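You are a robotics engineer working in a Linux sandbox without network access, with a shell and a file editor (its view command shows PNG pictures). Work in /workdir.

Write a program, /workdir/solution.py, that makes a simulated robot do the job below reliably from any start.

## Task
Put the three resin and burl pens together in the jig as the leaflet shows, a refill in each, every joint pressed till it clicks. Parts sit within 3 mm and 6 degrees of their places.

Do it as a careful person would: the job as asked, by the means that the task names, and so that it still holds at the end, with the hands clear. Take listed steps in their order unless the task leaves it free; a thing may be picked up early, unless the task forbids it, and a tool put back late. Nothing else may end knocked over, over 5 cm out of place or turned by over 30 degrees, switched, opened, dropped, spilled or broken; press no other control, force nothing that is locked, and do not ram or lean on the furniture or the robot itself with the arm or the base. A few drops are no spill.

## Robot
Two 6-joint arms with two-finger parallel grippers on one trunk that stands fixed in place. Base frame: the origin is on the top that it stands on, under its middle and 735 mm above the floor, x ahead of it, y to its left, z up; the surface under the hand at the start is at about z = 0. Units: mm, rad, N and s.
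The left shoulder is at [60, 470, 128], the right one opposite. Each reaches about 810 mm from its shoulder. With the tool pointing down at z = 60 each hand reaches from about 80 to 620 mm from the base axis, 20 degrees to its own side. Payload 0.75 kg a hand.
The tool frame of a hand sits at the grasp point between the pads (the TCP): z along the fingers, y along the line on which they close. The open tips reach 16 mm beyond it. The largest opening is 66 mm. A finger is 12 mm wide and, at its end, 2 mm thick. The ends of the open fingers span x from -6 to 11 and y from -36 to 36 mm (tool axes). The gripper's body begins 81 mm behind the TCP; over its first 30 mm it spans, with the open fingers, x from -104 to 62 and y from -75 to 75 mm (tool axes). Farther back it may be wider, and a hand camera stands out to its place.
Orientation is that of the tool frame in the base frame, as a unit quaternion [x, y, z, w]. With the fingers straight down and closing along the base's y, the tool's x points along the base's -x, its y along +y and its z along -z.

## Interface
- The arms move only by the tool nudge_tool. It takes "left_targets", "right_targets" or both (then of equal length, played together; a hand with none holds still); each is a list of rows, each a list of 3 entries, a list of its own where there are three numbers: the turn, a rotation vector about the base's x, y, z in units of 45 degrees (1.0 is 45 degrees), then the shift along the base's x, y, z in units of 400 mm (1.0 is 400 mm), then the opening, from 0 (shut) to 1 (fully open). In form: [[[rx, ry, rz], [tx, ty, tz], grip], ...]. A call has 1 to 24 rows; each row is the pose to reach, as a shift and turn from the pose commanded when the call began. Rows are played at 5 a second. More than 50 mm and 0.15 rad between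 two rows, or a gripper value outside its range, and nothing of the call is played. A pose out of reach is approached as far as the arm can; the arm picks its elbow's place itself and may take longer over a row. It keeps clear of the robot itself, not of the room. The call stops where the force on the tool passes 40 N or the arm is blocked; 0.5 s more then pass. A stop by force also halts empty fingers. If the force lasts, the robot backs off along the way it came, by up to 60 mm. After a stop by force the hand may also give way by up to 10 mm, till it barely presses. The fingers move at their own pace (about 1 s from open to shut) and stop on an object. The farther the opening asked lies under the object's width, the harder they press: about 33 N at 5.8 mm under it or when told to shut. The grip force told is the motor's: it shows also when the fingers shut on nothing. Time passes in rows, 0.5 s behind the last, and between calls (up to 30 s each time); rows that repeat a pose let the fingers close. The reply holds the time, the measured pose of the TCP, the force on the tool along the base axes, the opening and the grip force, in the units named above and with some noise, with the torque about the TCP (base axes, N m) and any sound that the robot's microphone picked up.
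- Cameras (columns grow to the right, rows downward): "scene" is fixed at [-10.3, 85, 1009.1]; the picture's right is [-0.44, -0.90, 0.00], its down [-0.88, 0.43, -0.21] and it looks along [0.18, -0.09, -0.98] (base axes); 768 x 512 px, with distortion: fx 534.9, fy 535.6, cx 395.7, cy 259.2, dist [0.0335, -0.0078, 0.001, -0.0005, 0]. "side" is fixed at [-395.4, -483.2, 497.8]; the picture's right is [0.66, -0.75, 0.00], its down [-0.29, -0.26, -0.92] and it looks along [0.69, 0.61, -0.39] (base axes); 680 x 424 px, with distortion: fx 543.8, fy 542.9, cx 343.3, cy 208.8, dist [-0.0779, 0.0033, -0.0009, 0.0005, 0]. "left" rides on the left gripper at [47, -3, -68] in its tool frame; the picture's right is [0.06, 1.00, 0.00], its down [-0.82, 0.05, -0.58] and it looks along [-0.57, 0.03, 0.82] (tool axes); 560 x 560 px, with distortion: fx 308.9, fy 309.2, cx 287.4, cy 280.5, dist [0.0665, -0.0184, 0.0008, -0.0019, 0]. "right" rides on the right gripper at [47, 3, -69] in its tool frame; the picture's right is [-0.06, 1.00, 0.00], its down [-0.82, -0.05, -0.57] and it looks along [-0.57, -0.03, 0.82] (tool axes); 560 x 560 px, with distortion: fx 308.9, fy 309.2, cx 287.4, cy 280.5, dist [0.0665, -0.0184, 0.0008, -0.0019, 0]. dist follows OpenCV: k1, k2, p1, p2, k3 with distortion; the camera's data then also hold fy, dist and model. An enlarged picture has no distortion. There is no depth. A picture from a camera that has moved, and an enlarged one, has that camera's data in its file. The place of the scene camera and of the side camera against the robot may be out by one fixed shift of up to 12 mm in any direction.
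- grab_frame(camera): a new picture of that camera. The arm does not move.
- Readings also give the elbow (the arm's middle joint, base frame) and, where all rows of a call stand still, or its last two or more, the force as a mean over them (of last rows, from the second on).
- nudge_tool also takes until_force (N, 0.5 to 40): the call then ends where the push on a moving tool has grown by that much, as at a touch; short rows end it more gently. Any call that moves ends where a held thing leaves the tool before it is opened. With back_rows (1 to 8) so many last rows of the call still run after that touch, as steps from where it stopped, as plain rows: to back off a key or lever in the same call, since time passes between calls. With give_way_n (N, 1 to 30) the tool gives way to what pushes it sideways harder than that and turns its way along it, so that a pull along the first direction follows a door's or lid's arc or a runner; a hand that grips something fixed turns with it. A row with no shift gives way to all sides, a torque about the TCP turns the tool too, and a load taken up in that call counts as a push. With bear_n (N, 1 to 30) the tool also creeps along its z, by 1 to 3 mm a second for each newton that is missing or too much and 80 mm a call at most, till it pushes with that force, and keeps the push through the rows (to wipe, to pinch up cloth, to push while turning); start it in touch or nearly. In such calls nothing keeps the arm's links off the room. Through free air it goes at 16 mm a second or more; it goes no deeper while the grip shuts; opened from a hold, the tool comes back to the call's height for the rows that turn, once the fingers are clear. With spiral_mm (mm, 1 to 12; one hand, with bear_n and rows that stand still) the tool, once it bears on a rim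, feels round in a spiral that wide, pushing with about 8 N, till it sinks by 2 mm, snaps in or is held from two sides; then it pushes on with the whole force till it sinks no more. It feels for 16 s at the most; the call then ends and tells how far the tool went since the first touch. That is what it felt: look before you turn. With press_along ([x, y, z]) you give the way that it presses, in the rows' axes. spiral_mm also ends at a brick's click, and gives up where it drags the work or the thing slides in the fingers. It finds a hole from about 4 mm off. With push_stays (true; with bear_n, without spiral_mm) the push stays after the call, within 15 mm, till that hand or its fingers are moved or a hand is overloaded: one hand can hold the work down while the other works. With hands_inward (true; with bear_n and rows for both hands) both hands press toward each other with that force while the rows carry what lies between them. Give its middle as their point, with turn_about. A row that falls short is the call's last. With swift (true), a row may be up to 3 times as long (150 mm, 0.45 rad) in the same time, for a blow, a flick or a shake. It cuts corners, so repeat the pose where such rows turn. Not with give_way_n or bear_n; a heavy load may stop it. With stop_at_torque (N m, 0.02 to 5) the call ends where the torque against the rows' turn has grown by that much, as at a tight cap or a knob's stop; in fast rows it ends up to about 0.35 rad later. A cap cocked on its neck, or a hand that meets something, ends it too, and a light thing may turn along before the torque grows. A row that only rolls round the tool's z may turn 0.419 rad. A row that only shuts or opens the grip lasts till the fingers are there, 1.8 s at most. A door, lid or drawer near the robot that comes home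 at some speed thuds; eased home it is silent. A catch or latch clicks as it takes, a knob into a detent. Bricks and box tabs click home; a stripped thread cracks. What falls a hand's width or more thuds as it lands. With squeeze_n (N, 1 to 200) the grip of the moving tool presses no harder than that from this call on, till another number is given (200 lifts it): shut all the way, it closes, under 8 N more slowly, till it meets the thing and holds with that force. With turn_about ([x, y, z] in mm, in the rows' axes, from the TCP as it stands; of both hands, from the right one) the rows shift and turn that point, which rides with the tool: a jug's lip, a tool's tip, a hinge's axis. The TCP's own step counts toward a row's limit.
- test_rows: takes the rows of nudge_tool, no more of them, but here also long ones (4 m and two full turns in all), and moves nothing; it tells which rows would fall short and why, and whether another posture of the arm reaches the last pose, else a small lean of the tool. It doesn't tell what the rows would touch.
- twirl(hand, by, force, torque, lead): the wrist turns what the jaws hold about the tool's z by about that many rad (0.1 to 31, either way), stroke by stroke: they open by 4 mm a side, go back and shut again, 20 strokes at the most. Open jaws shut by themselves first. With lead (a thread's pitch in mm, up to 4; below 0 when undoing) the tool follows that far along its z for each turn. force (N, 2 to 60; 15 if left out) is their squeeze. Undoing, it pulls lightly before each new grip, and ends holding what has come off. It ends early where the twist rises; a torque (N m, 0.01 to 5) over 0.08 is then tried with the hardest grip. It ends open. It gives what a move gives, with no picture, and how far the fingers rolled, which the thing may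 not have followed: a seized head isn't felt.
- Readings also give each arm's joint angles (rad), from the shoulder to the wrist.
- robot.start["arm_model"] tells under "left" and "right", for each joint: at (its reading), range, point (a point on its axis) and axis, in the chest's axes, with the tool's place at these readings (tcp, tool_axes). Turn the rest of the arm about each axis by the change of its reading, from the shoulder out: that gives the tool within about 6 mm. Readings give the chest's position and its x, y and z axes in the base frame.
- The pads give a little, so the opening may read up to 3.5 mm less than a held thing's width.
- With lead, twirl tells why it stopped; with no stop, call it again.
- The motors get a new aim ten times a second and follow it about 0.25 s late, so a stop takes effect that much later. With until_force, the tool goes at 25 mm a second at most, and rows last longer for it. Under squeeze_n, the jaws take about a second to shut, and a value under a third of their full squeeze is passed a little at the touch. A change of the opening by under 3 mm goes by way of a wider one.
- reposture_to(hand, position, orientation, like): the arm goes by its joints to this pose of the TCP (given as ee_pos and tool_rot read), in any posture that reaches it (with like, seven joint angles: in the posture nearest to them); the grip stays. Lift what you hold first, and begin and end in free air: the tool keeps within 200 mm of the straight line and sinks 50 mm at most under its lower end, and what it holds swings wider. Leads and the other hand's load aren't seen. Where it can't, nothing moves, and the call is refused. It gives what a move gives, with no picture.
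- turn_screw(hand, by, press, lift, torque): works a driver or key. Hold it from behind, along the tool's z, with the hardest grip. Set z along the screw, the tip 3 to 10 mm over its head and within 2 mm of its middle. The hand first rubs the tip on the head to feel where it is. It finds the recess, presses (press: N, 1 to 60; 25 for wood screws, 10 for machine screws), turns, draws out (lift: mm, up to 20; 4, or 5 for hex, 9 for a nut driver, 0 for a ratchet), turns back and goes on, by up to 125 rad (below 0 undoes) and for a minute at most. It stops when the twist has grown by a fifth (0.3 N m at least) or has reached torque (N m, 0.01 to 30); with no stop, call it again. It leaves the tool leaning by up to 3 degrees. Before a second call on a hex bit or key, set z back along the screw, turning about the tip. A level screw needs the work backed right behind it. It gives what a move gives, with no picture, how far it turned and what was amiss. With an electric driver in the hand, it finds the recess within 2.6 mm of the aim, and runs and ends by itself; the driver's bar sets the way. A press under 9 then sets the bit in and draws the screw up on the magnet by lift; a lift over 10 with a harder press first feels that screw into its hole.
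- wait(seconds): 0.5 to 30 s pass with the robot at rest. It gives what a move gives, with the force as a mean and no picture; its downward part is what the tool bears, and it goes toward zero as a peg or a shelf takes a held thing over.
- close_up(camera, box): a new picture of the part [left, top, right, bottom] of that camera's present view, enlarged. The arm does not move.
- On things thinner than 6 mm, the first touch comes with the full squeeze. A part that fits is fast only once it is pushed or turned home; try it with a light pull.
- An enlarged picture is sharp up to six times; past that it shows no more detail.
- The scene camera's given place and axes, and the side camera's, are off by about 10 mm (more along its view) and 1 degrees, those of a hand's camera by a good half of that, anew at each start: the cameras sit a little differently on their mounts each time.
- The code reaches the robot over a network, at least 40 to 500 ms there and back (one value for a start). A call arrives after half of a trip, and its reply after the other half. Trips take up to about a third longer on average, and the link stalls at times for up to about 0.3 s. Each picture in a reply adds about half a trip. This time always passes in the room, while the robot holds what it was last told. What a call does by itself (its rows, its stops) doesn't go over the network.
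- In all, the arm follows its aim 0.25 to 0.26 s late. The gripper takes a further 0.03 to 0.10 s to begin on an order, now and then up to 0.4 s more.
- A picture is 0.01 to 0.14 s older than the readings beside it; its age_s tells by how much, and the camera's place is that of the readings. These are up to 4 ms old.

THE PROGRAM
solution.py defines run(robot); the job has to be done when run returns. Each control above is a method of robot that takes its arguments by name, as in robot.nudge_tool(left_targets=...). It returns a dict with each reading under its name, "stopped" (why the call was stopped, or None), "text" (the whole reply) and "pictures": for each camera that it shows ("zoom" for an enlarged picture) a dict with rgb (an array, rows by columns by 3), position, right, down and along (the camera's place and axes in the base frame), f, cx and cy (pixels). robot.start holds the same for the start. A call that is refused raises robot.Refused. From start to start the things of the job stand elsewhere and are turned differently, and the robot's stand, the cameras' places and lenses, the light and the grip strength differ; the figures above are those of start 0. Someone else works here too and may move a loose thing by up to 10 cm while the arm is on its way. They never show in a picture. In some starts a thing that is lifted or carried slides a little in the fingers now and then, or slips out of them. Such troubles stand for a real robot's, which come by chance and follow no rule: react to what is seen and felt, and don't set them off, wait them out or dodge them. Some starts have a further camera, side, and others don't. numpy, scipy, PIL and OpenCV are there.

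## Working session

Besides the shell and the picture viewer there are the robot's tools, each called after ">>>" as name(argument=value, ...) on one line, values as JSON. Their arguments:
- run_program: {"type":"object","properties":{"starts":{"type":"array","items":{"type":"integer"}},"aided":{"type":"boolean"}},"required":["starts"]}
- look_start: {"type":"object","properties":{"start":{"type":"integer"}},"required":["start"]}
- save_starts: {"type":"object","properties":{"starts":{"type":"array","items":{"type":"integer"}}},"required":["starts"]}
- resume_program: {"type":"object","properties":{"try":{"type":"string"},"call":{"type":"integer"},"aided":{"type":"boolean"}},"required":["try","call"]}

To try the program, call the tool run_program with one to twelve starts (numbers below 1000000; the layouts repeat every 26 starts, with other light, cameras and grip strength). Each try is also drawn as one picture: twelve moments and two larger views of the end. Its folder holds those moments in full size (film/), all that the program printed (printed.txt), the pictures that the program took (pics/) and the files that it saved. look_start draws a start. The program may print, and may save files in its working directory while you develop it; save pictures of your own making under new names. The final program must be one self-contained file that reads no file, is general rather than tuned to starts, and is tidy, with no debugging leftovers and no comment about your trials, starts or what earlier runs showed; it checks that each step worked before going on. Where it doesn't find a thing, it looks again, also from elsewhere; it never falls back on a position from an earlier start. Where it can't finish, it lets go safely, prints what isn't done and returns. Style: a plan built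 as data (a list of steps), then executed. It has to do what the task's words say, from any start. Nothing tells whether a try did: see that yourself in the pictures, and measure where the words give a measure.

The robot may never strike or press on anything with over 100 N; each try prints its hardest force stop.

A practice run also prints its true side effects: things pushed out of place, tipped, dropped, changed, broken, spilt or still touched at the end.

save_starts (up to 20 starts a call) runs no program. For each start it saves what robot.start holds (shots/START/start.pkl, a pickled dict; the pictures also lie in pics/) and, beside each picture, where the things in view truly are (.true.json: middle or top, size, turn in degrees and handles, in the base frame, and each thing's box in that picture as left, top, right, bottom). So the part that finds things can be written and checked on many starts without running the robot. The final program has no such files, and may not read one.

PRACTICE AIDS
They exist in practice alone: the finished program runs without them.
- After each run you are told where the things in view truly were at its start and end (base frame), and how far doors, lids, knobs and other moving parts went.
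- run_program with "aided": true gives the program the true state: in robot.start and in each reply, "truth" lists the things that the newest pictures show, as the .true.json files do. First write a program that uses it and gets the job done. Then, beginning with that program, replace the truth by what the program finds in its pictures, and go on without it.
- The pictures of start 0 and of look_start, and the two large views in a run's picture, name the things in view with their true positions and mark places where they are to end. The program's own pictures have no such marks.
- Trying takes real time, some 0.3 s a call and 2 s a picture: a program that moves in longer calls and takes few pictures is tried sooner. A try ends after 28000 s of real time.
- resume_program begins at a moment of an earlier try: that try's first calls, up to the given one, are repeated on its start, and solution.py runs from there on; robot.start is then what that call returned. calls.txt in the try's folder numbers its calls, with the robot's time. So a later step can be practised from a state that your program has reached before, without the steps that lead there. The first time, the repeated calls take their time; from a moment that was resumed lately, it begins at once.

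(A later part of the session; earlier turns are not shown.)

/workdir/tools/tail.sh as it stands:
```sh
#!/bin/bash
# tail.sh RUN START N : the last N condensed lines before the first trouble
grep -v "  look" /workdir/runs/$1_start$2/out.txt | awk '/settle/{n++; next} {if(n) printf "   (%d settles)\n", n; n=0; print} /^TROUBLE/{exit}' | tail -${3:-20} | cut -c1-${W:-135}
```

```bash
cd /workdir && cat src/f_shapes.py src/h_sight.py
```

```text
# ------------------------------------------------------------------------------------ the parts

class Shape:
    """A turned part: (height, radius) from its lower end to its upper, the bores of its ends, the
    heights of lines round it, the block of a clip, and the heights between which it mirrors."""

    def __init__(self, profile, bores=(0.0, 0.0), lines=(), clip=None, mirrors=(0, 0)):
        self.profile, self.bores, self.lines, self.clip = np.array(profile, float), bores, lines, clip
        self.mirrors = mirrors
        self.length, self.radius = self.profile[-1, 0], self.profile[:, 1].max()

    def radius_at(self, heights):
        return np.interp(heights, *self.profile.T, left=0, right=0)

    def covers(self, points, eye):
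        """Which points the part hides from the eye; both are given in the part's frame."""
        steps = np.r_[0.5, 1, 2, 3:40:1.5, 40:160:4]
        path = points[:, None] + unit(eye - points)[:, None] * steps[:, None]
        return (np.hypot(path[..., 0], path[..., 1]) < self.radius_at(path[..., 2]) - 0.25).any(1)

    def surface(self, low=-99.0, high=999.0):
        """Points on the part's surface between two heights."""
        heights = np.linspace(max(low, 0), min(high, self.length), 9)
        angles = np.linspace(0, 2 * math.pi, 12, endpoint=False)
        return np.array([(radius * math.cos(angle), radius * math.sin(angle), height)
                         for height, radius in zip(heights, self.radius_at(heights)) for angle in angles])

    @property
    def hull(self):
        """Points on the whole part, with its clip."""
        return np.vstack([self.surface(), *(product(*zip(*self.clip[:2])) if self.clip else ())])

    def outline(self, eye, floor=-99.0):
        """The edges that show from the eye, where all below a height is hidden."""
        gap = min(1.5, self.radius / 4)
        ring = np.vstack([(0, 0), self.profile, (self.length, 0)])
        run = np.diff(ring, axis=0)
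        normals = unit(np.column_stack([run[:, 0], -run[:, 1]]))
        far, bearing = math.hypot(eye[0], eye[1]) + 1e-6, math.atan2(eye[1], eye[0])
        pieces = []

        def add(angles, z, r, along, keep, contrast=PAINTED):
            c, s, zero = np.cos(angles), np.sin(angles), np.zeros_like(angles)
            tangents = np.column_stack([along[0] * c - along[1] * s, along[0] * s + along[1] * c,
                                        along[2] + zero])
            points = np.column_stack([r * c, r * s, z + zero])
            pieces.append((points[keep], tangents[keep], np.tile(contrast, (keep.sum(), 1))))

        for (z, r), (dz, dr) in zip(ring, run):
            cosine = (r + dr / dz * (eye[2] - z)) / far if dz > 1.2 else 2.0
            if abs(cosine) < 0.98:
                shares = np.arange(0.5, max(1, round(dz / gap))) / max(1, round(dz / gap))
                for side in (1, -1):
                    add(np.full(len(shares), bearing + side * math.acos(cosine)), z + dz * shares,
                        r + dr * shares, side * unit(np.array([dr, 0, dz])), shares > 0)
        for (z, r), below, above in zip(self.profile, normals, normals[1:]):
            corner = below[0] * above[1] - below[1] * above[0]
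            if corner > 0.15 and r > 0.5:
                angles = np.linspace(0, 2 * math.pi, round(6 * r / gap) + 6, endpoint=False)
                facing = [n[0] * (far * np.cos(angles - bearing) - r) + n[1] * (eye[2] - z) > 0
                          for n in (below, above)]
                crease = corner > 0.5 and r > 3
                add(angles, z, r, (0, 1, 0), facing[0] | facing[1] if crease else facing[0] != facing[1])
        for z in self.lines:
            angles = bearing + np.linspace(-1.1, 1.1, 9)
            add(angles, z, self.radius_at(z), (0, 1, 0), far * np.cos(angles - bearing) > self.radius)
        for z, bore, side in ((0.0, self.bores[0], -1), (self.length, self.bores[1], 1)):
            if bore and side * (eye[2] - z) > 0.15 * far:
                angles = np.linspace(0, 2 * math.pi, 24, endpoint=False)
                add(angles, z, bore, (0, side, 0), angles >= 0, DARKER)
        if self.clip:
            clip = Blocks([self.clip], gap=gap)(eye)
            pieces.append((clip.points, clip.tangents, 0 * clip.contrast))
        points, tangents, contrast = (np.vstack(column) for column in zip(*pieces))
        shown = (~self.covers(points, eye) & ~behind([self.clip] if self.clip else [], points, eye)
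                 & ((points[:, 2] <= self.mirrors[0]) | (points[:, 2] >= self.mirrors[1]))
                 & ((points[:, 2] > floor) | (np.hypot(*points[:, :2].T) > self.radius + 1)))
        return Outline(points[shown], tangents[shown], contrast[shown])


@dataclass(frozen=True)
class Kind:
    name: str
    shape: Shape
    seat: float           # height of its lower end in the finished pen
    entry: float          # how far above its seat it meets the pen
    tight: float          # how far above its seat the pressing begins; 0 if it is just set in
    pinches: tuple        # heights at which it may be held, the best first
    shoulder: float = 0   # what lies below this height ends up inside the pen
    resin: tuple = None   # the heights between which it is resin
    rack: tuple = None    # x, sign of y, and z of its places on the board, and how deep it sits there

    @property
    def sunk(self):
        """The height below which it is hidden in its pen."""
        return -99.0 if self.resin else self.shoulder or self.entry


NIB = Kind("nib", Shape([(0, 1.9), (12, 6.0), (16, 6.45), (28.2, 6.6), (28.21, 7.0), (34, 7.0),
                         (34.01, 4.2), (40.5, 4.2), (42, 3.6)], (0, 3.0)),
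           HOLE_FLOOR, 24, 0, (32.5,), rack=(-RACK_X, 1, 20.0, 21.2))
LONG = Kind("long barrel", Shape([(0, 6.95), (14, 7.58), (28, 7.98), (43, 8.05), (58, 7.77)], (4.5, 4.5)),
            62, 8, 8, (42, 34, 51, 24, 14), resin=(0, 43))
BAND = Kind("band", Shape([(0, 3.6), (1.5, 4.2), (8, 4.2), (8.01, 7.8), (9.5, 8.3), (18.5, 8.3), (20, 7.8),
                           (20.01, 4.2), (32.5, 4.2), (34, 3.6)], (3.0, 3.0), (11.9, 12.85, 15.9, 16.85)),
            112, 8, 8, (15.5, 18), 8, rack=(RACK_X, 1, 21.0, 8.0))
REFILL = Kind("refill", Shape([(0, 0.5), (3.5, 1.2), (5.3, 2.6), (90, 2.6), (97.3, 2.6), (98, 1.9)],
                              lines=(90,), mirrors=(9, 90)),
              62, 84, 0, (70, 50, 40), rack=(RACK_X, -1, 22.0, 30.0))
SHORT = Kind("short barrel", Shape([(0, 7.8), (14, 8.08), (28, 7.8), (42, 7.0)], (4.5, 4.5)),
             132, 28, 14, (27, 35, 18, 10), resin=(10, 42))
CAP = Kind("clip cap", Shape([(0, 3.6), (1.5, 4.2), (8, 4.2), (8.01, 7.2), (16.7, 7.2), (20.1, 6.0), (22, 0.1)],
                             clip=((-10.65, -2.2, -23), (-9.5, 2.2, 12.7), PAINTED)),
           166, 31, 8, (14.5,), 8, rack=(-RACK_X, -1, 47.3, 8.0))


@dataclass(eq=False)
class Part:
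    kind: Kind
    colour: str
    pose: np.ndarray = None    # z along its axis, from its lower end; None while it is missing
    last: np.ndarray = None    # its pose before it went missing
    racked: bool = False
    fitted: bool = False
    tried: tuple = ()          # poses of the tool with which it has been worked on

    def __str__(self):
        return f"{self.colour} {self.kind.name}"

    @property
    def lying(self):
        return lean(self.pose) > 45

    @property
    def middle(self):
        return carry(self.pose, (0, 0, self.kind.shape.length / 2))

    def surface(self):
        return carry(self.pose, self.kind.shape.hull)

    def lose(self):
        self.last, self.pose, self.fitted = self.pose, None, False

    def staleness(self, tool):
        """How often the tool has been in about this pose for it."""
        steps = [step_between(before, tool) for before in self.tried]
        return sum(np.linalg.norm(step[:3]) < 0.3 and np.linalg.norm(step[3:]) < 20 for step in steps)


# ------------------------------------------------------------------------------------ recognising

# A resin's chroma (u, v) lies where a * u + b * v + c is positive for each of its rows.
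RESINS = {"teal": ((-1, -0.46, -0.07), (-1, 0, 0.03), (-0.35, -1, 0.08), (0, 1, 0.33)),
          "red": ((1, 0.5, -0.13), (1, 0, -0.15), (0.25, -1, 0.02), (0, 1, 0.42)),
          "purple": ((0.5, 1, -0.11), (1, -0.1, -0.01), (-0.6, 1, 0.05))}
WORK_AREA = ((-215.0, -440.0), (260.0, 440.0))


def tint(rgb, colour):
    """Positive where pixels have a resin's colour."""
    rows = np.array(RESINS[colour], np.float32)
    return (chroma(rgb) @ rows[:, :2].T + rows[:, 2]).min(-1)


def resin_mask(picture, colour):
    soft = cv2.GaussianBlur(picture.smooth, (0, 0), 0.5 + picture.focal[0] / 1000)
    mask = (tint(soft, colour) > 0) & (soft.max(-1) > 35) & (picture.hidden == 0)
    return cv2.morphologyEx(mask.astype(np.uint8), cv2.MORPH_CLOSE, np.ones((3, 3)))


def blobs(mask, least):
    """Middle pixels of the mask's patches, the largest first."""
    _, _, stats, middles = cv2.connectedComponentsWithStats(mask)
    areas = stats[1:, cv2.CC_STAT_AREA]
    return [middles[1 + i] for i in np.argsort(-areas) if areas[i] >= least]


def colour_of(picture, points):
    """The middling colour of those points that the picture shows, or None if it shows few."""
    pixels = picture.project(points)
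    shown = picture.shows(pixels)
    return np.median(picture.sample(pixels[shown]), axis=0) if shown.mean() > 0.8 else None


def is_blue(picture, frame):
    """Whether the end of a refill at this pose shows its blue."""
    toward = unit(carry(inverse(frame), picture.pose[:3, 3]) * (1, 1, 0))
    colours = [colour_of(picture, carry(frame, 0.4 * REFILL.shape.surface(95, 95) * (1, 1, 0) + spot))
               for spot in (1.8 * toward + 92.5 * UP, 97 * UP - 0.5 * toward)]
    return all(colour is not None and chroma(colour)[0] < 0.05 and chroma(colour) @ (-1, 1) > 0.2
               for colour in colours)


def clip_twist(picture, frame):
    """By how many degrees a cap is clearly turned against a pose; 0 if it is not.

    The clip is a plain strip between two edges, with lines across its top.
    """
    def changes(line, along):
        """How much the colour changes along a line, for each twist and for copies of the line."""
        points = np.asarray(line) + np.asarray(along)[:, None]
        pixels = picture.project(np.array([carry(rolled(frame, twist), points) for twist in twists]))
        steps = np.diff(np.log(picture.sample(pixels) + 10), axis=2)
        return np.ma.array(np.abs(steps).mean(-1).sum(-1), mask=~picture.shows(pixels).all(-1))

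    def across(start, end):
        return changes(np.linspace((face, start, 0), (face, end, 0), 6), UP * np.arange(foot + 1, top - 1, 2)[:, None])

    def ridges(*offsets):
        return changes(ridge, np.outer(offsets, (0, 1, 0))).filled(0)

    (face, _, foot), (_, half, top), _ = CAP.shape.clip
    eye = carry(inverse(frame), picture.pose[:3, 3])
    twists = np.arange(-70, 71, 2) + math.degrees(math.atan2(-eye[1], -eye[0]))
    ridge = np.vstack([np.linspace((face, 0, top - 1.1), (face, 0, top), 8), np.linspace((face, 0, top), (-8, 0, top), 18)])
    lines = ridges(-1.4, -0.5, 0.5, 1.4).min(1) - 0.5 * ridges(-3.2, 3.2).mean(1)
    plain = np.minimum(across(-1.4, 1.4), 0.4).mean(1).filled(0.2)
    left, right = (np.minimum(across(side - 0.5, side + 0.5), 0.3).mean(1).filled(0) for side in (-half, half))
    score = 0.4 * np.minimum(lines, 1.5) - 2 * plain + 2 * np.minimum(left, right) + (left + right) / 2
    score = cv2.GaussianBlur(score[None], (0, 0), 1.0)[0]
    best = twists[score.argmax()]
    note("clip", round(best), round(score.max(), 2), round(score[np.abs(twists) < 5].max(initial=0), 2))  # DEV
    return best if abs(best) > 6 and score.max() > score[np.abs(twists) < 5].max(initial=0.2) + 0.35 else 0.0


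def match_part(picture, kind, floor, guess, trust_for, wander, far_starts=(), likely=lambda frame: True):
    """Fit a part that may have wandered so many millimetres, or farther if that fits clearly better.

    What lies below the height `floor` of the part is hidden.
    """
    def outline(eye):
        return kind.shape.outline(eye, floor)

    def fitted(twist):
        frame, starts = rolled(guess, twist), [rolled(start, twist) for start in far_starts]
        near = locate(picture, outline, frame, trust_for(frame, wander), likely=likely)
        if near.share > 0.8 and likely(near.pose):
            return near
        far = locate(picture, outline, frame, trust_for(frame, 3 + wander), starts, tries=5, likely=likely)
        better = far.found > near.found + 6 and far.share > near.share + 0.15
        return far if better or not likely(near.pose) else near

    match = fitted(0)
    twist = clip_twist(picture, match.pose) if kind is CAP else 0
    return fitted(twist + math.degrees(step_between(guess, match.pose)[2])) if twist else match


def grounds(point, slack=7.0):
    """The heights on which a thing may rest at a place."""
    outside = np.maximum(np.subtract(BOARD[0], point), np.subtract(point, BOARD[1]))[:2].max()
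    return [height for height, possible in ((0.0, outside > -slack), (BOARD_TOP, outside < slack))
            if possible]


def lying_pose(shape, middle, heading):
    """A part on its side, its x pointing up."""
    axis = turn(UP * math.radians(heading))[:, 0]
    return advanced(frame_along(middle, axis, UP), -shape.length / 2)


def rest_trust(kind, lying, wander):
    """How well a resting part's pose is known, if it may have wandered so many millimetres."""
    if lying:
        return spread((4 * wander, 2, 0.1), (0.7, wander, wander), (0, 0, kind.shape.length / 2))
    return spread((0.4, 0.4, 0.1), (wander, wander, 0.7))


def resin_overlap(picture, mask, kind, frame):
    """Share of the resin in the picture and of the resin of a barrel at this pose that coincide."""
    shape = kind.shape
    expected = picture.patch(picture.project(carry(frame, shape.surface(*kind.resin))))
    burl = (kind.resin[1], shape.length) if kind.resin[0] == 0 else (0, kind.resin[0])
    toward = carry(inverse(frame), picture.pose[:3, 3])[2] - np.mean(kind.resin)
    if toward * (np.mean(burl) - np.mean(kind.resin)) > 0:
        expected &= 1 - picture.patch(picture.project(carry(frame, shape.surface(*burl))))
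    expected = (expected > 0) & (picture.hidden == 0)
    _, labels = cv2.connectedComponents(mask)
    seen = np.isin(labels, labels[expected]) & (mask > 0)
    return (seen & expected).sum() / max((seen | expected).sum(), 1)


def recognise(picture, pixel, kind, colour):
    """How well (0 to 1) a part of this kind explains what shows round a pixel, and its pose."""
    shape, guesses = kind.shape, []
    marked = np.mean(kind.resin) if kind.resin else shape.length / 2
    for ground in (0.0, BOARD_TOP):
        upright, flat = (picture.on_level(pixel, ground + height)[0] for height in (marked, shape.radius))
        if kind.resin and ground in grounds(upright, 12):
            guesses.append(pose((*upright[:2], ground)))
        if ground in grounds(flat, 12):
            guesses += [advanced(lying_pose(shape, flat, heading), shape.length / 2 - marked)
                        for heading in range(0, 360, 10)]
    mask = resin_mask(picture, colour) if kind.resin else None

    def overlap(frame):
        return resin_overlap(picture, mask, kind, frame) if kind.resin else 1.0

    slid = []
    for guess in guesses:
        trust = rest_trust(kind, lean(guess) > 45, 4) + spread(0.1, 1e3)
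        score, start = slide(picture, shape.outline, inverse(picture.pose) @ guess, trust)[0]
        slid.append((score + 0.2 * (lean(guess) < 45), picture.pose @ start))
    slid.sort(key=lambda scored: -scored[0])
    best = (0.0, None)
    for _, start in sorted(slid[:8], key=lambda scored: -scored[0] * overlap(scored[1]))[:3]:
        match = locate(picture, shape.outline, start, rest_trust(kind, lean(start) > 45, 1.5), tries=1)
        if match.expected > 40 and min(abs(match.pose[2, 3] - ground - shape.radius * (lean(start) > 45))
                                       for ground in grounds(Part(kind, colour, match.pose).middle)) < 5:
            best = max(best, (match.share * min(1, overlap(match.pose) / 0.8), match.pose),
                       key=lambda scored: scored[0])
    return best


def leaflet_pose(x, y, yaw):
    return pose((x, y, 0), turn(UP * math.radians(yaw)) @ turn([0, -math.radians(LEAFLET_SLOPE), 0]))


def find_leaflet(picture):
    """The best match of the leaflet, found by the wooden patch in its plan of the jig."""
    usual, patch = leaflet_pose(190, 0, 0), np.mean(LEAFLET_PLAN[:2], axis=0)
    up, across = np.meshgrid(np.arange(-60.0, 180, 3), np.arange(-480.0, 480, 3), indexing="ij")
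    pixels = picture.project(carry(usual, np.stack([up, across, 0 * up], -1)))
    warmth = np.clip(chroma(picture.sample(pixels)) @ (1, -1), 0, 0.6) * picture.shows(pixels)
    score = 1.8 * cv2.blur(warmth, (46, 14)) - 1.8 * cv2.blur(warmth, (58, 26))
    trust = spread((0.2, 0.2, 3), (10, 10, 0.7), patch, usual[:3, :3].T)
    guesses = []
    for _, i, j in peaks(score, 3, 12):
        for frame in (leaflet_pose(0, 0, yaw) for yaw in range(-20, 21, 5)):
            middle = carry(frame, patch)
            guesses.append(shifted(frame, picture.on_level(pixels[i, j], middle[2])[0] - middle))
    return max((locate(picture, leaflet_outline, guess, trust, worth=50, tries=1) for guess in guesses),
               key=lambda match: match.found)
```

```bash
cd /workdir && cat src/k_plan.py; cat src/b_picture.py
```

```text
# ------------------------------------------------------------------------------------ choosing grips

HOVER = 28.0     # how far the tool stands back for its last look at a part
RELEASE = 12.0   # how much wider than a part the fingers open to let it go
SPARE_PLACES = [(x, y) for x in (65, 100) for y in (-80, 0, 80)] + [(x, y) for x in (-35, 35) for y in (-150, 150)]


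@dataclass
class Grip:
    cost: float
    arm: Arm
    hold: np.ndarray   # the part's pose in the tool's frame
    roll: float        # about the part's axis, as it rests
    opening: float


def hold_at(pinch, tilt):
    """A part held at a height, the tool tilted against its axis with the camera toward its lower end."""
    return pose(PINCH) @ inverse(hand_pose(UP * pinch, 0, tilt))


def finger_reach(hold):
    """The lowest height of a held part to which the fingertips reach."""
    return carry(inverse(hold), [(x, 0, TIP_Z) for x in TIP_X])[:, 2].min()


def tool_for(frame, hold, roll):
    return rolled(frame, roll) @ inverse(hold)


def rise(part):
    """How far a part is lifted straight up before it travels."""
    return 14 + (0 if not part.racked else 26 if part.kind is CAP else part.kind.rack[3])


def strain(arm, tools, opening, obstacles):
    """How awkward these poses are for an arm; infinite where it can't take them or would touch."""
    costs = []
    for tool in tools:
        q = arm.angles(tool)
        if q is None or arm.linkage.slack(q) < 0.04:
            return math.inf
        gaps = obstacles.gaps(arm, q, opening)
        if gaps.min() < 0.3:
            return math.inf
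        costs.append(5 * max(0, 0.3 - arm.linkage.slack(q)) + 4 * max(0, 0.85 - q[2])
                     + (np.maximum(1 - gaps / 9, 0) ** 2 + 2 * np.maximum(1 - gaps / 3, 0) ** 2).sum())
    return max(costs)


def blindness(arm, tool, point, obstacles):
    """How much is in the way between the hand's camera and a point."""
    eye = carry(tool, arm.calibration.mount()[:3, 3])
    sight = np.linspace(eye, point + 25 * unit(eye - point), 12)
    return 2.5 * max(0, 1 - obstacles.distances(sight).min() / 10)


def sees_below(arm, hold):
    """Whether the hand's camera sees the mouth under a part in this hold."""
    return arm.lens.shows(arm.lens.pixels(carry(inverse(arm.calibration.mount()) @ hold, -22 * UP)), 12)


def best_grip(arm, part, hold, obstacles, limit=math.inf):
    """The easiest way to take a resting part in a given hold, if there is one below a limit of cost."""
    if part.lying:
        rolls = [180 if hold[2, 0] > 0 else 0]
    else:
        rolls = [0] if part.kind is CAP else range(-180, 180, 15)
    grips = []
    for roll in rolls:
        tool = tool_for(part.pose, hold, roll)
        tools = [tool, advanced(tool, -HOVER), shifted(tool, UP * rise(part))]
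        for room, cost in ((13, 0), (7, 0.8)):
            opening = 2 * part.kind.shape.radius + room
            cost += max(strain(arm, tools, opening, obstacles), strain(arm, tools[:1], opening - room, obstacles))
            if cost < limit:
                cost += (0.15 * abs(arm.angles(tool)[5]) + part.staleness(tool)
                         + blindness(arm, tools[1], carry(tool, PINCH), obstacles))
                grips.append(Grip(cost, arm, hold, roll, opening))
    return next((grip for grip in sorted(grips, key=lambda grip: grip.cost)
                 if grip.cost < limit and not arm.fouls(tool_for(part.pose, hold, grip.roll))),
                Grip(math.inf, arm, hold, 0, 0))


def best_roll(arm, part, seat, hold, obstacles):
    """(cost, roll) of the easiest way to put a held part into its seat."""
    kind, options = part.kind, []
    mouth = carry(seat, UP * kind.entry)
    for roll in sorted(range(-180, 180, 10), key=abs):
        if kind is CAP and options and min(options)[0] < math.inf:
            break   # a cap that goes in askew has to be turned afterwards
        tool = tool_for(seat, hold, roll)
        tools = [shifted(tool, UP * (kind.entry + 12)), tool, advanced(tool, -HOVER)]
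        if kind is REFILL:
            tools[1:] = [shifted(tool, UP * (kind.entry - 24))]
        cost = strain(arm, tools, 2 * kind.shape.radius + RELEASE, obstacles)
        if cost < math.inf:
            outward = unit((tool[:3, 3] - carry(arm.calibration.origin(), arm.linkage.shoulder)) * (1, 1, 0))
            cost += (0.8 * (tool[:3, 1] @ outward) ** 2 + 0.3 * max(0, tool[:3, 0] @ outward)
                     + blindness(arm, shifted(tools[0], -8 * UP), mouth, obstacles) + part.staleness(tool)
                     + (3 + abs(roll) / 30 if kind is CAP and roll else 0))
        options.append((cost, roll))
    return min(options)


class Planner:
    """Chooses the arm and the hold by which a part gets into its pen."""

    def __init__(self, bench, part, pen):
        self.bench, self.part, self.kind = bench, part, part.kind
        self.seat = bench.upright(part.kind, pen)
        self.round_seat = bench.obstacles(but=[part, *bench.pen(pen)])
        self.round_part = self.round_seat if part.fitted else bench.obstacles(but=[part])
        self.seat_costs = {}

    def direct(self, part):
        """The best grip by which the part, resting so, can go straight into its seat, or None."""
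        best = Grip(math.inf, None, None, 0, 0)
        for (rank, pinch), tilt, twist, arm in product(
                enumerate(self.kind.pinches), (52, 60, 68, 75) if part.lying else (0, 12, 24, 36, 48, 60),
                (0, -13, 13, -26, 26) if self.kind is CAP else (0,), self.bench.arms):
            cost = 0.4 * rank + tilt / 25 + abs(twist) / 60 + 0.1 * (arm in self.bench.parked)
            pinch += max(0, self.kind.shoulder + 2.7 - finger_reach(hold_at(pinch, tilt)))
            hold, key = rolled(hold_at(pinch, tilt), -twist), (pinch, tilt, twist, arm.side)
            if cost >= best.cost or not sees_below(arm, hold):
                continue
            if key not in self.seat_costs:
                self.seat_costs[key] = best_roll(arm, self.part, self.seat, hold, self.round_seat)[0]
            cost += 0 if part.fitted and self.kind is not CAP else self.seat_costs[key]
            if cost < best.cost:
                grip = best_grip(arm, part, hold, self.round_part, best.cost - cost)
                grip.cost += cost
                grip.what = (pinch, tilt, twist)  # DEV
                best = min(best, grip, key=lambda option: option.cost)
        return best if best.cost < math.inf else None

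    def relay(self):
        """A grip, and the tool's pose for putting the part down where it can be taken better."""
        part, shape = self.part, self.kind.shape
        tilts = [side * tilt for side in (1, -1) for tilt in (90, 105, 75, 120, 60)] if part.lying else (0, 24, 48)
        grips = [best_grip(arm, part, hold_at(pinch, tilt), self.round_part)
                 for pinch, tilt, arm in product(self.kind.pinches, tilts, self.bench.arms)]
        options = [(grip.cost + rest.cost, grip, rest) for grip in sorted(grips, key=lambda grip: grip.cost)[:4]
                   if grip.cost < math.inf for rest in self.rests(grip.arm, grip.hold, part.lying)]
        return min(options, key=lambda option: option[0])[1:] if options else (None, None)

    def spare_place(self, arm, hold):
        """The tool's pose that brings a part in this hold down on a free spot of the board."""
        options, surface = [], self.kind.shape.surface()
        for (x, y), heading, tilt in product(SPARE_PLACES, range(-90, 91, 30), (-30, -15, 0, 15, 30, 45)):
            tool = hand_pose((0, 0, 0), heading, tilt)
            points = carry(tool @ hold, surface)
            shift = (x, y, BOARD_TOP + 2) - np.r_[points.mean(0)[:2], points[:, 2].min()]
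            if np.sort(self.round_part.distances(points + shift).min(1))[1] > 15:
                cost = strain(arm, [shifted(tool, shift)], 2 * self.kind.shape.radius + RELEASE, self.round_part)
                options.append((cost + 3 * abs((tool @ hold)[2, 2]), shifted(tool, shift)))
        cost, tool = min(options, key=lambda option: option[0], default=(math.inf, None))
        if cost == math.inf:
            raise Trouble("there is no place to put it down")
        return tool

    def rests(self, arm, hold, lying):
        """Free places where a part in this hold can be put down, and taken again for its seat."""
        shape = self.kind.shape
        for x, y in product((-160, 75, 105), range(-300, 301, 60)):
            ground = grounds((x, y, 0))[0]
            frames = ([lying_pose(shape, (x, y, ground + shape.radius), heading) for heading in range(0, 360, 30)]
                      if lying else [pose((x, y, ground))])
            for frame in frames:
                resting = Part(self.kind, self.part.colour, frame)
                if np.sort(self.round_part.distances(resting.surface()).min(1))[2] < 22:
                    continue
                put = best_grip(arm, resting, hold, self.round_part)
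                again = self.direct(resting) if put.cost < 3 else None
                if again:
                    yield Rest(put.cost + again.cost, frame, put.roll)


@dataclass
class Rest:
    cost: float
    frame: np.ndarray
    roll: float


# ------------------------------------------------------------------------------------ pictures

def chroma(rgb):
    """Red against green and blue against green."""
    levels = np.log(np.asarray(rgb, np.float32) + 6)
    return levels[..., ::2] - levels[..., 1:2]


class Picture:
    """A camera picture with its lens.  `told` is the reported camera pose, `pose` the true one."""

    def __init__(self, data, balance=1.0):
        self.rgb = np.asarray(data["rgb"])
        self.smooth = cv2.GaussianBlur((self.rgb * balance).astype(np.float32), (0, 0), 0.7)
        self.size = np.array(self.rgb.shape[1::-1])
        self.focal = np.array([data["f"], data.get("fy", data["f"])], float)
        self.centre = np.array([data["cx"], data["cy"]], float)
        self.distortion = np.array(data.get("dist", np.zeros(5)), float)
        axes = np.column_stack([data["right"], data["down"], data["along"]])
        self.told = pose(data["position"], Rotation.from_matrix(axes).as_matrix())
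        self.pose = self.told.copy()
        self.hidden = np.zeros(self.rgb.shape[:2], np.uint8)
        self.edge_maps = {}

    def pixels(self, points):
        """Pixels of points given in the camera's own frame."""
        depth = np.maximum(points[..., 2], 1.0)
        x, y = points[..., 0] / depth, points[..., 1] / depth
        k1, k2, p1, p2, _ = self.distortion
        r2 = np.minimum(x * x + y * y, 2.2)
        gain = 1 + k1 * r2 + k2 * r2 * r2
        bent = np.stack([x * gain + 2 * p1 * x * y + p2 * (r2 + 2 * x * x),
                         y * gain + 2 * p2 * x * y + p1 * (r2 + 2 * y * y)], -1)
        return bent * self.focal + self.centre

    def project(self, points):
        return self.pixels(carry(inverse(self.pose), points))

    def rays(self, pixels):
        lens = np.array([[self.focal[0], 0, self.centre[0]], [0, self.focal[1], self.centre[1]],
                         [0, 0, 1]])
        flat = cv2.undistortPoints(np.asarray(pixels, float).reshape(-1, 1, 2), lens,
                                   self.distortion).reshape(-1, 2)
        return unit(np.column_stack([flat, np.ones(len(flat))])) @ self.pose[:3, :3].T

    def on_level(self, pixels, height):
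        rays, eye = self.rays(pixels), self.pose[:3, 3]
        return eye + rays * ((height - eye[2]) / np.minimum(rays[:, 2:], -1e-3))

    def shows(self, pixels, border=3):
        inside = np.all((pixels > border) & (pixels < self.size - 1 - border), axis=-1)
        column, row = np.moveaxis(np.where(inside[..., None], pixels, 0).astype(int), -1, 0)
        return inside & (self.hidden[row, column] == 0)

    def sample(self, pixels, image=None):
        grid = np.asarray(pixels, np.float32)
        rows = grid.reshape(-1, grid.shape[-2], 2)
        values = cv2.remap(self.smooth if image is None else image, rows, None, cv2.INTER_LINEAR,
                           borderMode=cv2.BORDER_REPLICATE)
        return values.reshape(*grid.shape[:-1], -1)

    def patch(self, pixels, margin=0):
        """A mask of the convex hull of these pixels."""
        hull = cv2.convexHull(np.clip(pixels, -1e4, 1e4).astype(np.int32))
        mask = cv2.fillConvexPoly(np.zeros_like(self.hidden), hull, 1)
        return cv2.polylines(mask, [hull], True, 1, max(1, int(2 * margin)))

    def hide(self, pixels, margin=3):
        self.hidden |= self.patch(pixels, margin)

    def edges(self, shrink):
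        """How much of an edge there is, from 0 to 1, across each of eight directions."""
        if shrink not in self.edge_maps:
            rows, columns = self.size[::-1] // shrink
            small = cv2.resize(self.smooth[:rows * shrink, :columns * shrink], (columns, rows),
                               interpolation=cv2.INTER_AREA)
            dx, dy = (cv2.Sobel(np.log(small + 10), -1, *order) for order in ((1, 0), (0, 1)))
            change = [np.linalg.norm(dx * math.cos(angle) + dy * math.sin(angle), axis=-1)
                      for angle in np.arange(8) * math.pi / 8]
            self.edge_maps[shrink] = [
                cv2.GaussianBlur(np.clip((change[i] - 0.8 * change[i - 4]) / 0.6, 0, 1), (0, 0), 0.8)
                for i in range(8)]
        return self.edge_maps[shrink]


@dataclass
class Outline:
    """Points on a model's visible edges, in the model's frame.

    Seen from the camera, the body lies to the left of the tangent.  `contrast` weighs the colour
    channels so that the sum rises into the body; all zeros stand for any change of colour.
    """
    points: np.ndarray
    tangents: np.ndarray
    contrast: np.ndarray


@dataclass
class Match:
    pose: np.ndarray          # of the model, in the camera's frame
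    information: np.ndarray   # what the picture alone tells about a step of that pose
    found: int                # edge points that fit
    expected: int             # edge points that should show

    @property
    def share(self):
        return self.found / max(self.expected, 1)


def edge_profiles(picture, model_pose, outline, reach):
    """Edge strength across each shown outline point: points, pixels, normals, offsets, strength."""
    seen = carry(model_pose, outline.points)
    pixels = picture.pixels(seen)
    keep = picture.shows(pixels) & (seen[:, 2] > 15)
    points, pixels, contrast = outline.points[keep], pixels[keep], outline.contrast[keep]
    along = unit(picture.pixels(carry(model_pose, points + 0.05 * outline.tangents[keep])) - pixels)
    across = np.column_stack([along[:, 1], -along[:, 0]])
    offsets = np.arange(-reach - 1.0, reach + 1.01, 0.5)
    if not len(points):
        return points, pixels, across, offsets[1:-1], np.zeros((0, len(offsets) - 2))
    line = pixels[:, None] + across[:, None] * offsets[:, None]
    colour = sum(picture.sample(line + side * along[:, None]) for side in (-1.5, 0, 1.5)) / 3
    change = (colour[:, 2:] - colour[:, :-2]) / (colour.mean(1, keepdims=True) + 8)
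    strength = np.where(contrast.any(1)[:, None], np.einsum("nsc,nc->ns", change, contrast),
                        np.sqrt((change ** 2).mean(2)))
    return points, pixels, across, offsets[1:-1], strength


def pose_slopes(picture, model_pose, points, across):
    """How far each point moves across its edge, in pixels, for a step of the model's pose."""
    here = picture.pixels(carry(model_pose, points))
    sizes = np.array([1e-4] * 3 + [1e-2] * 3)
    moved = [picture.pixels(carry(stepped(model_pose, step), points)) for step in np.diag(sizes)]
    return np.column_stack([((there - here) * across).sum(1) for there in moved]) / sizes


def match_edges(picture, outline_for, guess, trust, reaches, start=None, noise=0.5, worth=200):
    """Fit a model's pose in the camera's frame to the picture's edges.

    `trust` is the information matrix of the guess, `reaches` the search widths (pixels) from
    coarse to fine, and `outline_for(eye)` gives the edges visible from a point of the model's frame.
    All edge points together count as `worth` independent ones at the most.
    """
    current = guess if start is None else start
    result = Match(current, np.zeros((6, 6)), 0, 0)
    for reach in reaches:
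        outline = outline_for(inverse(current)[:3, 3])
        points, pixels, across, offsets, strength = edge_profiles(picture, current, outline, reach)
        rows = np.arange(len(points))
        favoured = np.minimum(strength, 0.12 + 0.25 * strength) * np.exp(-0.7 * (offsets / reach) ** 2)
        peaks = (strength[:, 1:-1] >= strength[:, :-2]) & (strength[:, 1:-1] >= strength[:, 2:])
        best = (favoured[:, 1:-1] * peaks).argmax(1) + 1
        before, peak, after = (strength[rows, best + side] for side in (-1, 0, 1))
        sharp = (peak > 0.025) & (peak >= before) & (peak >= after)
        if sharp.sum() < 8:
            return Match(current, np.zeros((6, 6)), 0, len(points))
        offset = offsets[best] + 0.25 * (before - after) / np.minimum(before - 2 * peak + after, -1e-6)
        targets = (pixels + across * offset[:, None])[sharp]
        points, across = points[sharp], across[sharp]
        width = max(noise, reach / 6)
        for _ in range(4):
            misses = ((targets - picture.pixels(carry(current, points))) * across).sum(1)
            slopes = pose_slopes(picture, current, points, across)
            weights = min(0.25, worth / len(points)) / (width ** 2 + misses ** 2)
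            information = slopes.T @ (slopes * weights[:, None])
            pull = slopes.T @ (weights * misses) - trust @ step_between(guess, current)
            current = stepped(current, np.linalg.solve(information + trust, pull))
        result = Match(current, information, int((np.abs(misses) < 1.6 * width).sum()), len(rows))
    return result


def peaks(score, count, apart):
    """(value, row, column) of the highest peaks of a map, at least `apart` cells from each other."""
    score, found = score.astype(np.float32), []
    for _ in range(count):
        _, value, _, (column, row) = cv2.minMaxLoc(score)
        found.append((value, row, column))
        cv2.circle(score, (column, row), apart, -1e9, -1)
    return found


def slide(picture, outline_for, guess, trust, count=1):
    """Slide a model's outline over the picture: the best scores, each with its pose in the camera's frame."""
    outline = outline_for(inverse(guess)[:3, 3])
    pixels = picture.pixels(carry(guess, outline.points))
    shown = picture.shows(pixels)
    if shown.sum() < 12:
        return [(0.0, guess)]
    points, pixels = outline.points[shown], pixels[shown]
    along = picture.pixels(carry(guess, points + 0.05 * outline.tangents[shown])) - pixels
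    directions = np.round(np.arctan2(-along[:, 0], along[:, 1]) * 8 / math.pi).astype(int) % 8
    middle = points.mean(0)
    slopes = pose_slopes(picture, guess, np.array([middle, middle]), np.eye(2))
    gain = np.linalg.solve(trust, slopes.T)
    wander = slopes @ gain
    shrink = max(1, round(0.4 * picture.focal[0] / carry(guess, middle)[2]))
    span = int(np.clip(3 * math.sqrt(wander.diagonal().max()) / shrink, 2, 120))
    maps = [np.pad(edges, span + 1, constant_values=0.15) for edges in picture.edges(shrink)]
    score = sum(maps[direction][row + 1:row + 2 * span + 2, column + 1:column + 2 * span + 2]
                for direction, (column, row) in zip(directions, (pixels // shrink).astype(int)))
    shifts = np.stack(np.meshgrid(*[np.arange(-span, span + 1) * shrink] * 2), -1)
    score = score / len(points) - 0.008 * (shifts @ np.linalg.inv(wander) * shifts).sum(-1)
    return [(value, stepped(guess, gain @ np.linalg.solve(wander, shifts[row, column])))
            for value, row, column in peaks(score, count, 3) if value > -1]


def locate(picture, outline_for, guess, trust, starts=None, worth=15, tries=3, likely=lambda frame: True):
    """Fit a model near a guess.  The poses, also that of the match, are in the board's frame."""
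    def seen(frame):
        return inverse(picture.pose) @ frame

    def merit(match):
        step = step_between(seen(guess), match.pose)
        return match.found / most - 0.006 * step @ trust @ step + 0.3 * likely(picture.pose @ match.pose)

    scale = picture.focal[0] / max(seen(guess)[2, 3], 60)
    noise = max(0.5, 0.08 * scale)
    reaches = [max(noise * 4, scale * reach) for reach in (2.0, 1.2, 0.7, 0.4, 0.3)]
    slid = sorted((scored for start in starts or [guess]
                   for scored in slide(picture, outline_for, seen(start), trust, 1 if starts else tries)),
                  key=lambda scored: -scored[0])
    matches = [match_edges(picture, outline_for, seen(guess), trust, reaches[first:], start, noise, worth)
               for first, start in [(2, None)] + [(0, start) for _, start in slid[:tries]]]
    most = max(1, *(match.expected for match in matches))
    match = max(matches, key=merit)
    match.pose = picture.pose @ match.pose
    return match
```

```bash
cd /workdir && grep "== check" runs/049_start43/out.txt | tail -12; sh tools/tail.sh 049 43 45
```

```text
== checkpoint 723 silver clip cap fit cpu 78
== checkpoint 736 trouble cpu 79
== checkpoint 740 silver clip cap fit cpu 79
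== checkpoint 740 trouble cpu 79
== checkpoint 743 silver clip cap fit cpu 79
== checkpoint 743 trouble cpu 79
== checkpoint 746 silver clip cap fit cpu 79
== checkpoint 746 trouble cpu 79
== checkpoint 749 silver clip cap fit cpu 79
== checkpoint 749 trouble cpu 79
== checkpoint 752 silver clip cap fit cpu 79
== checkpoint 752 trouble cpu 79
   dip [-1.6  0.4 -2.5]
   dip [-1.4  0.4 -4.4]
   dip [-1.2  0.5 -6.4]
   fit 683 held gold clip cap 70/98 [-20.5  63.3 189.7] axis [0.2 1.6] change [-0.1 -0.1 -0.2] [ 0. -0.  0.]
   fit 683 teal short barrel 97/129 [-19.6  62.4 131.2] axis [0.1 0.1] moved [-0.3  0.3 -0.1]
   aim 2.5 16.5 askew
   (1 settles)
   fit 685 held gold clip cap 76/97 [-19.3  61.8 178.6] axis [0.  0.1] change [-0.  -0.   0.1] [-0. -0.  0.]
   fit 685 teal short barrel 88/118 [-19.2  61.9 131.2] axis [0.1 0.2] moved [ 0.4 -0.5 -0. ]
   aim 0.2 5.4 
   dip [-0.5 -0.4  1. ]
   bear 3 [-1.  -1.2  0.9] [0.3 1.3] [ -0.7 -11.1  -0.2  -2.6  -7.8   4.9] 12.9
   bear 6 [ 1.2 -0.   0.2] [-0.4  0.7] [ -1.2  -9.8  11.3   7.3 -10.7   6.6] 12.9
   ! call 689 ['heard: snap'] None
   bear 9 [ 0.8 -0.7 -0.9] [-0.3  0.5] [-1.  -4.1  0.   7.  -3.4  0.8] 12.9
   bear 11 [ 0.3 -1.1 -1. ] [-0.2  0.3] [-1.2  0.6 -4.7  6.3 -1.2 -3.2] 12.6
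   ! call 691 ['heard: pop'] None
   bear 9 [-0.5 -1.3 -1.2] [0.1 0.3] [-0.6  0.9 -3.5  0.3 -3.7 -1. ] 12.9
   ! call 692 ['heard: snap'] None
   bear 3 [-0.6 -0.2 -0.9] [ 0.2 -0. ] [ 0.   1.1 -2.5 -2.6  0.9 -0.7] 12.9
   bear 0 [-0.1  0.4 -0.6] [ 0.1 -0.2] [ 0.8  1.2 -3.5 -2.4  5.1 -1.3] 12.9
   fit 694 held gold clip cap 48/57 [-19.3  62.7 165.4] axis [-0.3 -0.7] change [ 0.5 -0.4 -2.9] [-0.   0.1  0.1]
   (4 settles)
   straight [ 0.2 -0.1 -0.7] [-0.1  0.3]
   fit 703 gold clip cap 71/84 [-24.   63.4 165.6] axis [-2.1  0.6] moved [-5.6  1.7 -0.4]
   stands [-5.6  1.7 -0.4] 0.3
   take gold clip cap left (np.float64(14.7), 0, 0) roll 0 cost 0.89
   fit 711 gold clip cap 111/126 [-23.2  63.5 165.6] axis [-1.9  0.8] moved [ 0.8  0.1 -0. ]
   fit 713 gold clip cap 98/106 [-23.4  62.5 165.7] axis [-2.   0.6] moved [-0.2 -1.1  0.1]
   (1 settles)
   width 12.9 hold error [0.7 0.1 0.4]
   put roll 0 cost 1.62
   fit 717 held gold clip cap 41/44 [-22.9  62.7 165.7] axis [-2.2  0.6] change [-0.1  0.  -0.1] [-0.7  0.1 -0. ]
   (1 settles)
   straight [-0.3  0.3  0.8] [ 0.2 -0.3]
   fit 723 gold clip cap 97/106 [-19.4  61.2 165.9] axis [-0.1 -0.3] moved [-0.3 -0.9 -0.1]
   stands [-0.3 -0.9 -0.1] -0.5
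== checkpoint 723 silver clip cap fit cpu 78
   take silver clip cap right (np.float64(16.509886038872143), 24, 26) roll 0 cost 2.29
   fit 730 silver clip cap 93/108 [ -73.1 -263.6   47.5] axis [ 0.1 -0.1] moved [-0.   0.3  0.2]
   fit 732 silver clip cap 77/92 [ -73.1 -263.4   47.4] axis [-0.2  0. ] moved [-0.1  0.3 -0. ]
   (1 settles)
   width 12.9 hold error [-0.4  0.4  0.9]
   ! call 736 ['stopped in row 10 (right hand): the held thing left the tool; the commanded pose is now the measured one'] stopped in r
TROUBLE silver clip cap the right arm was stopped (stopped in row 10 (right hand): the held thing left the tool; the commanded pose is 
```

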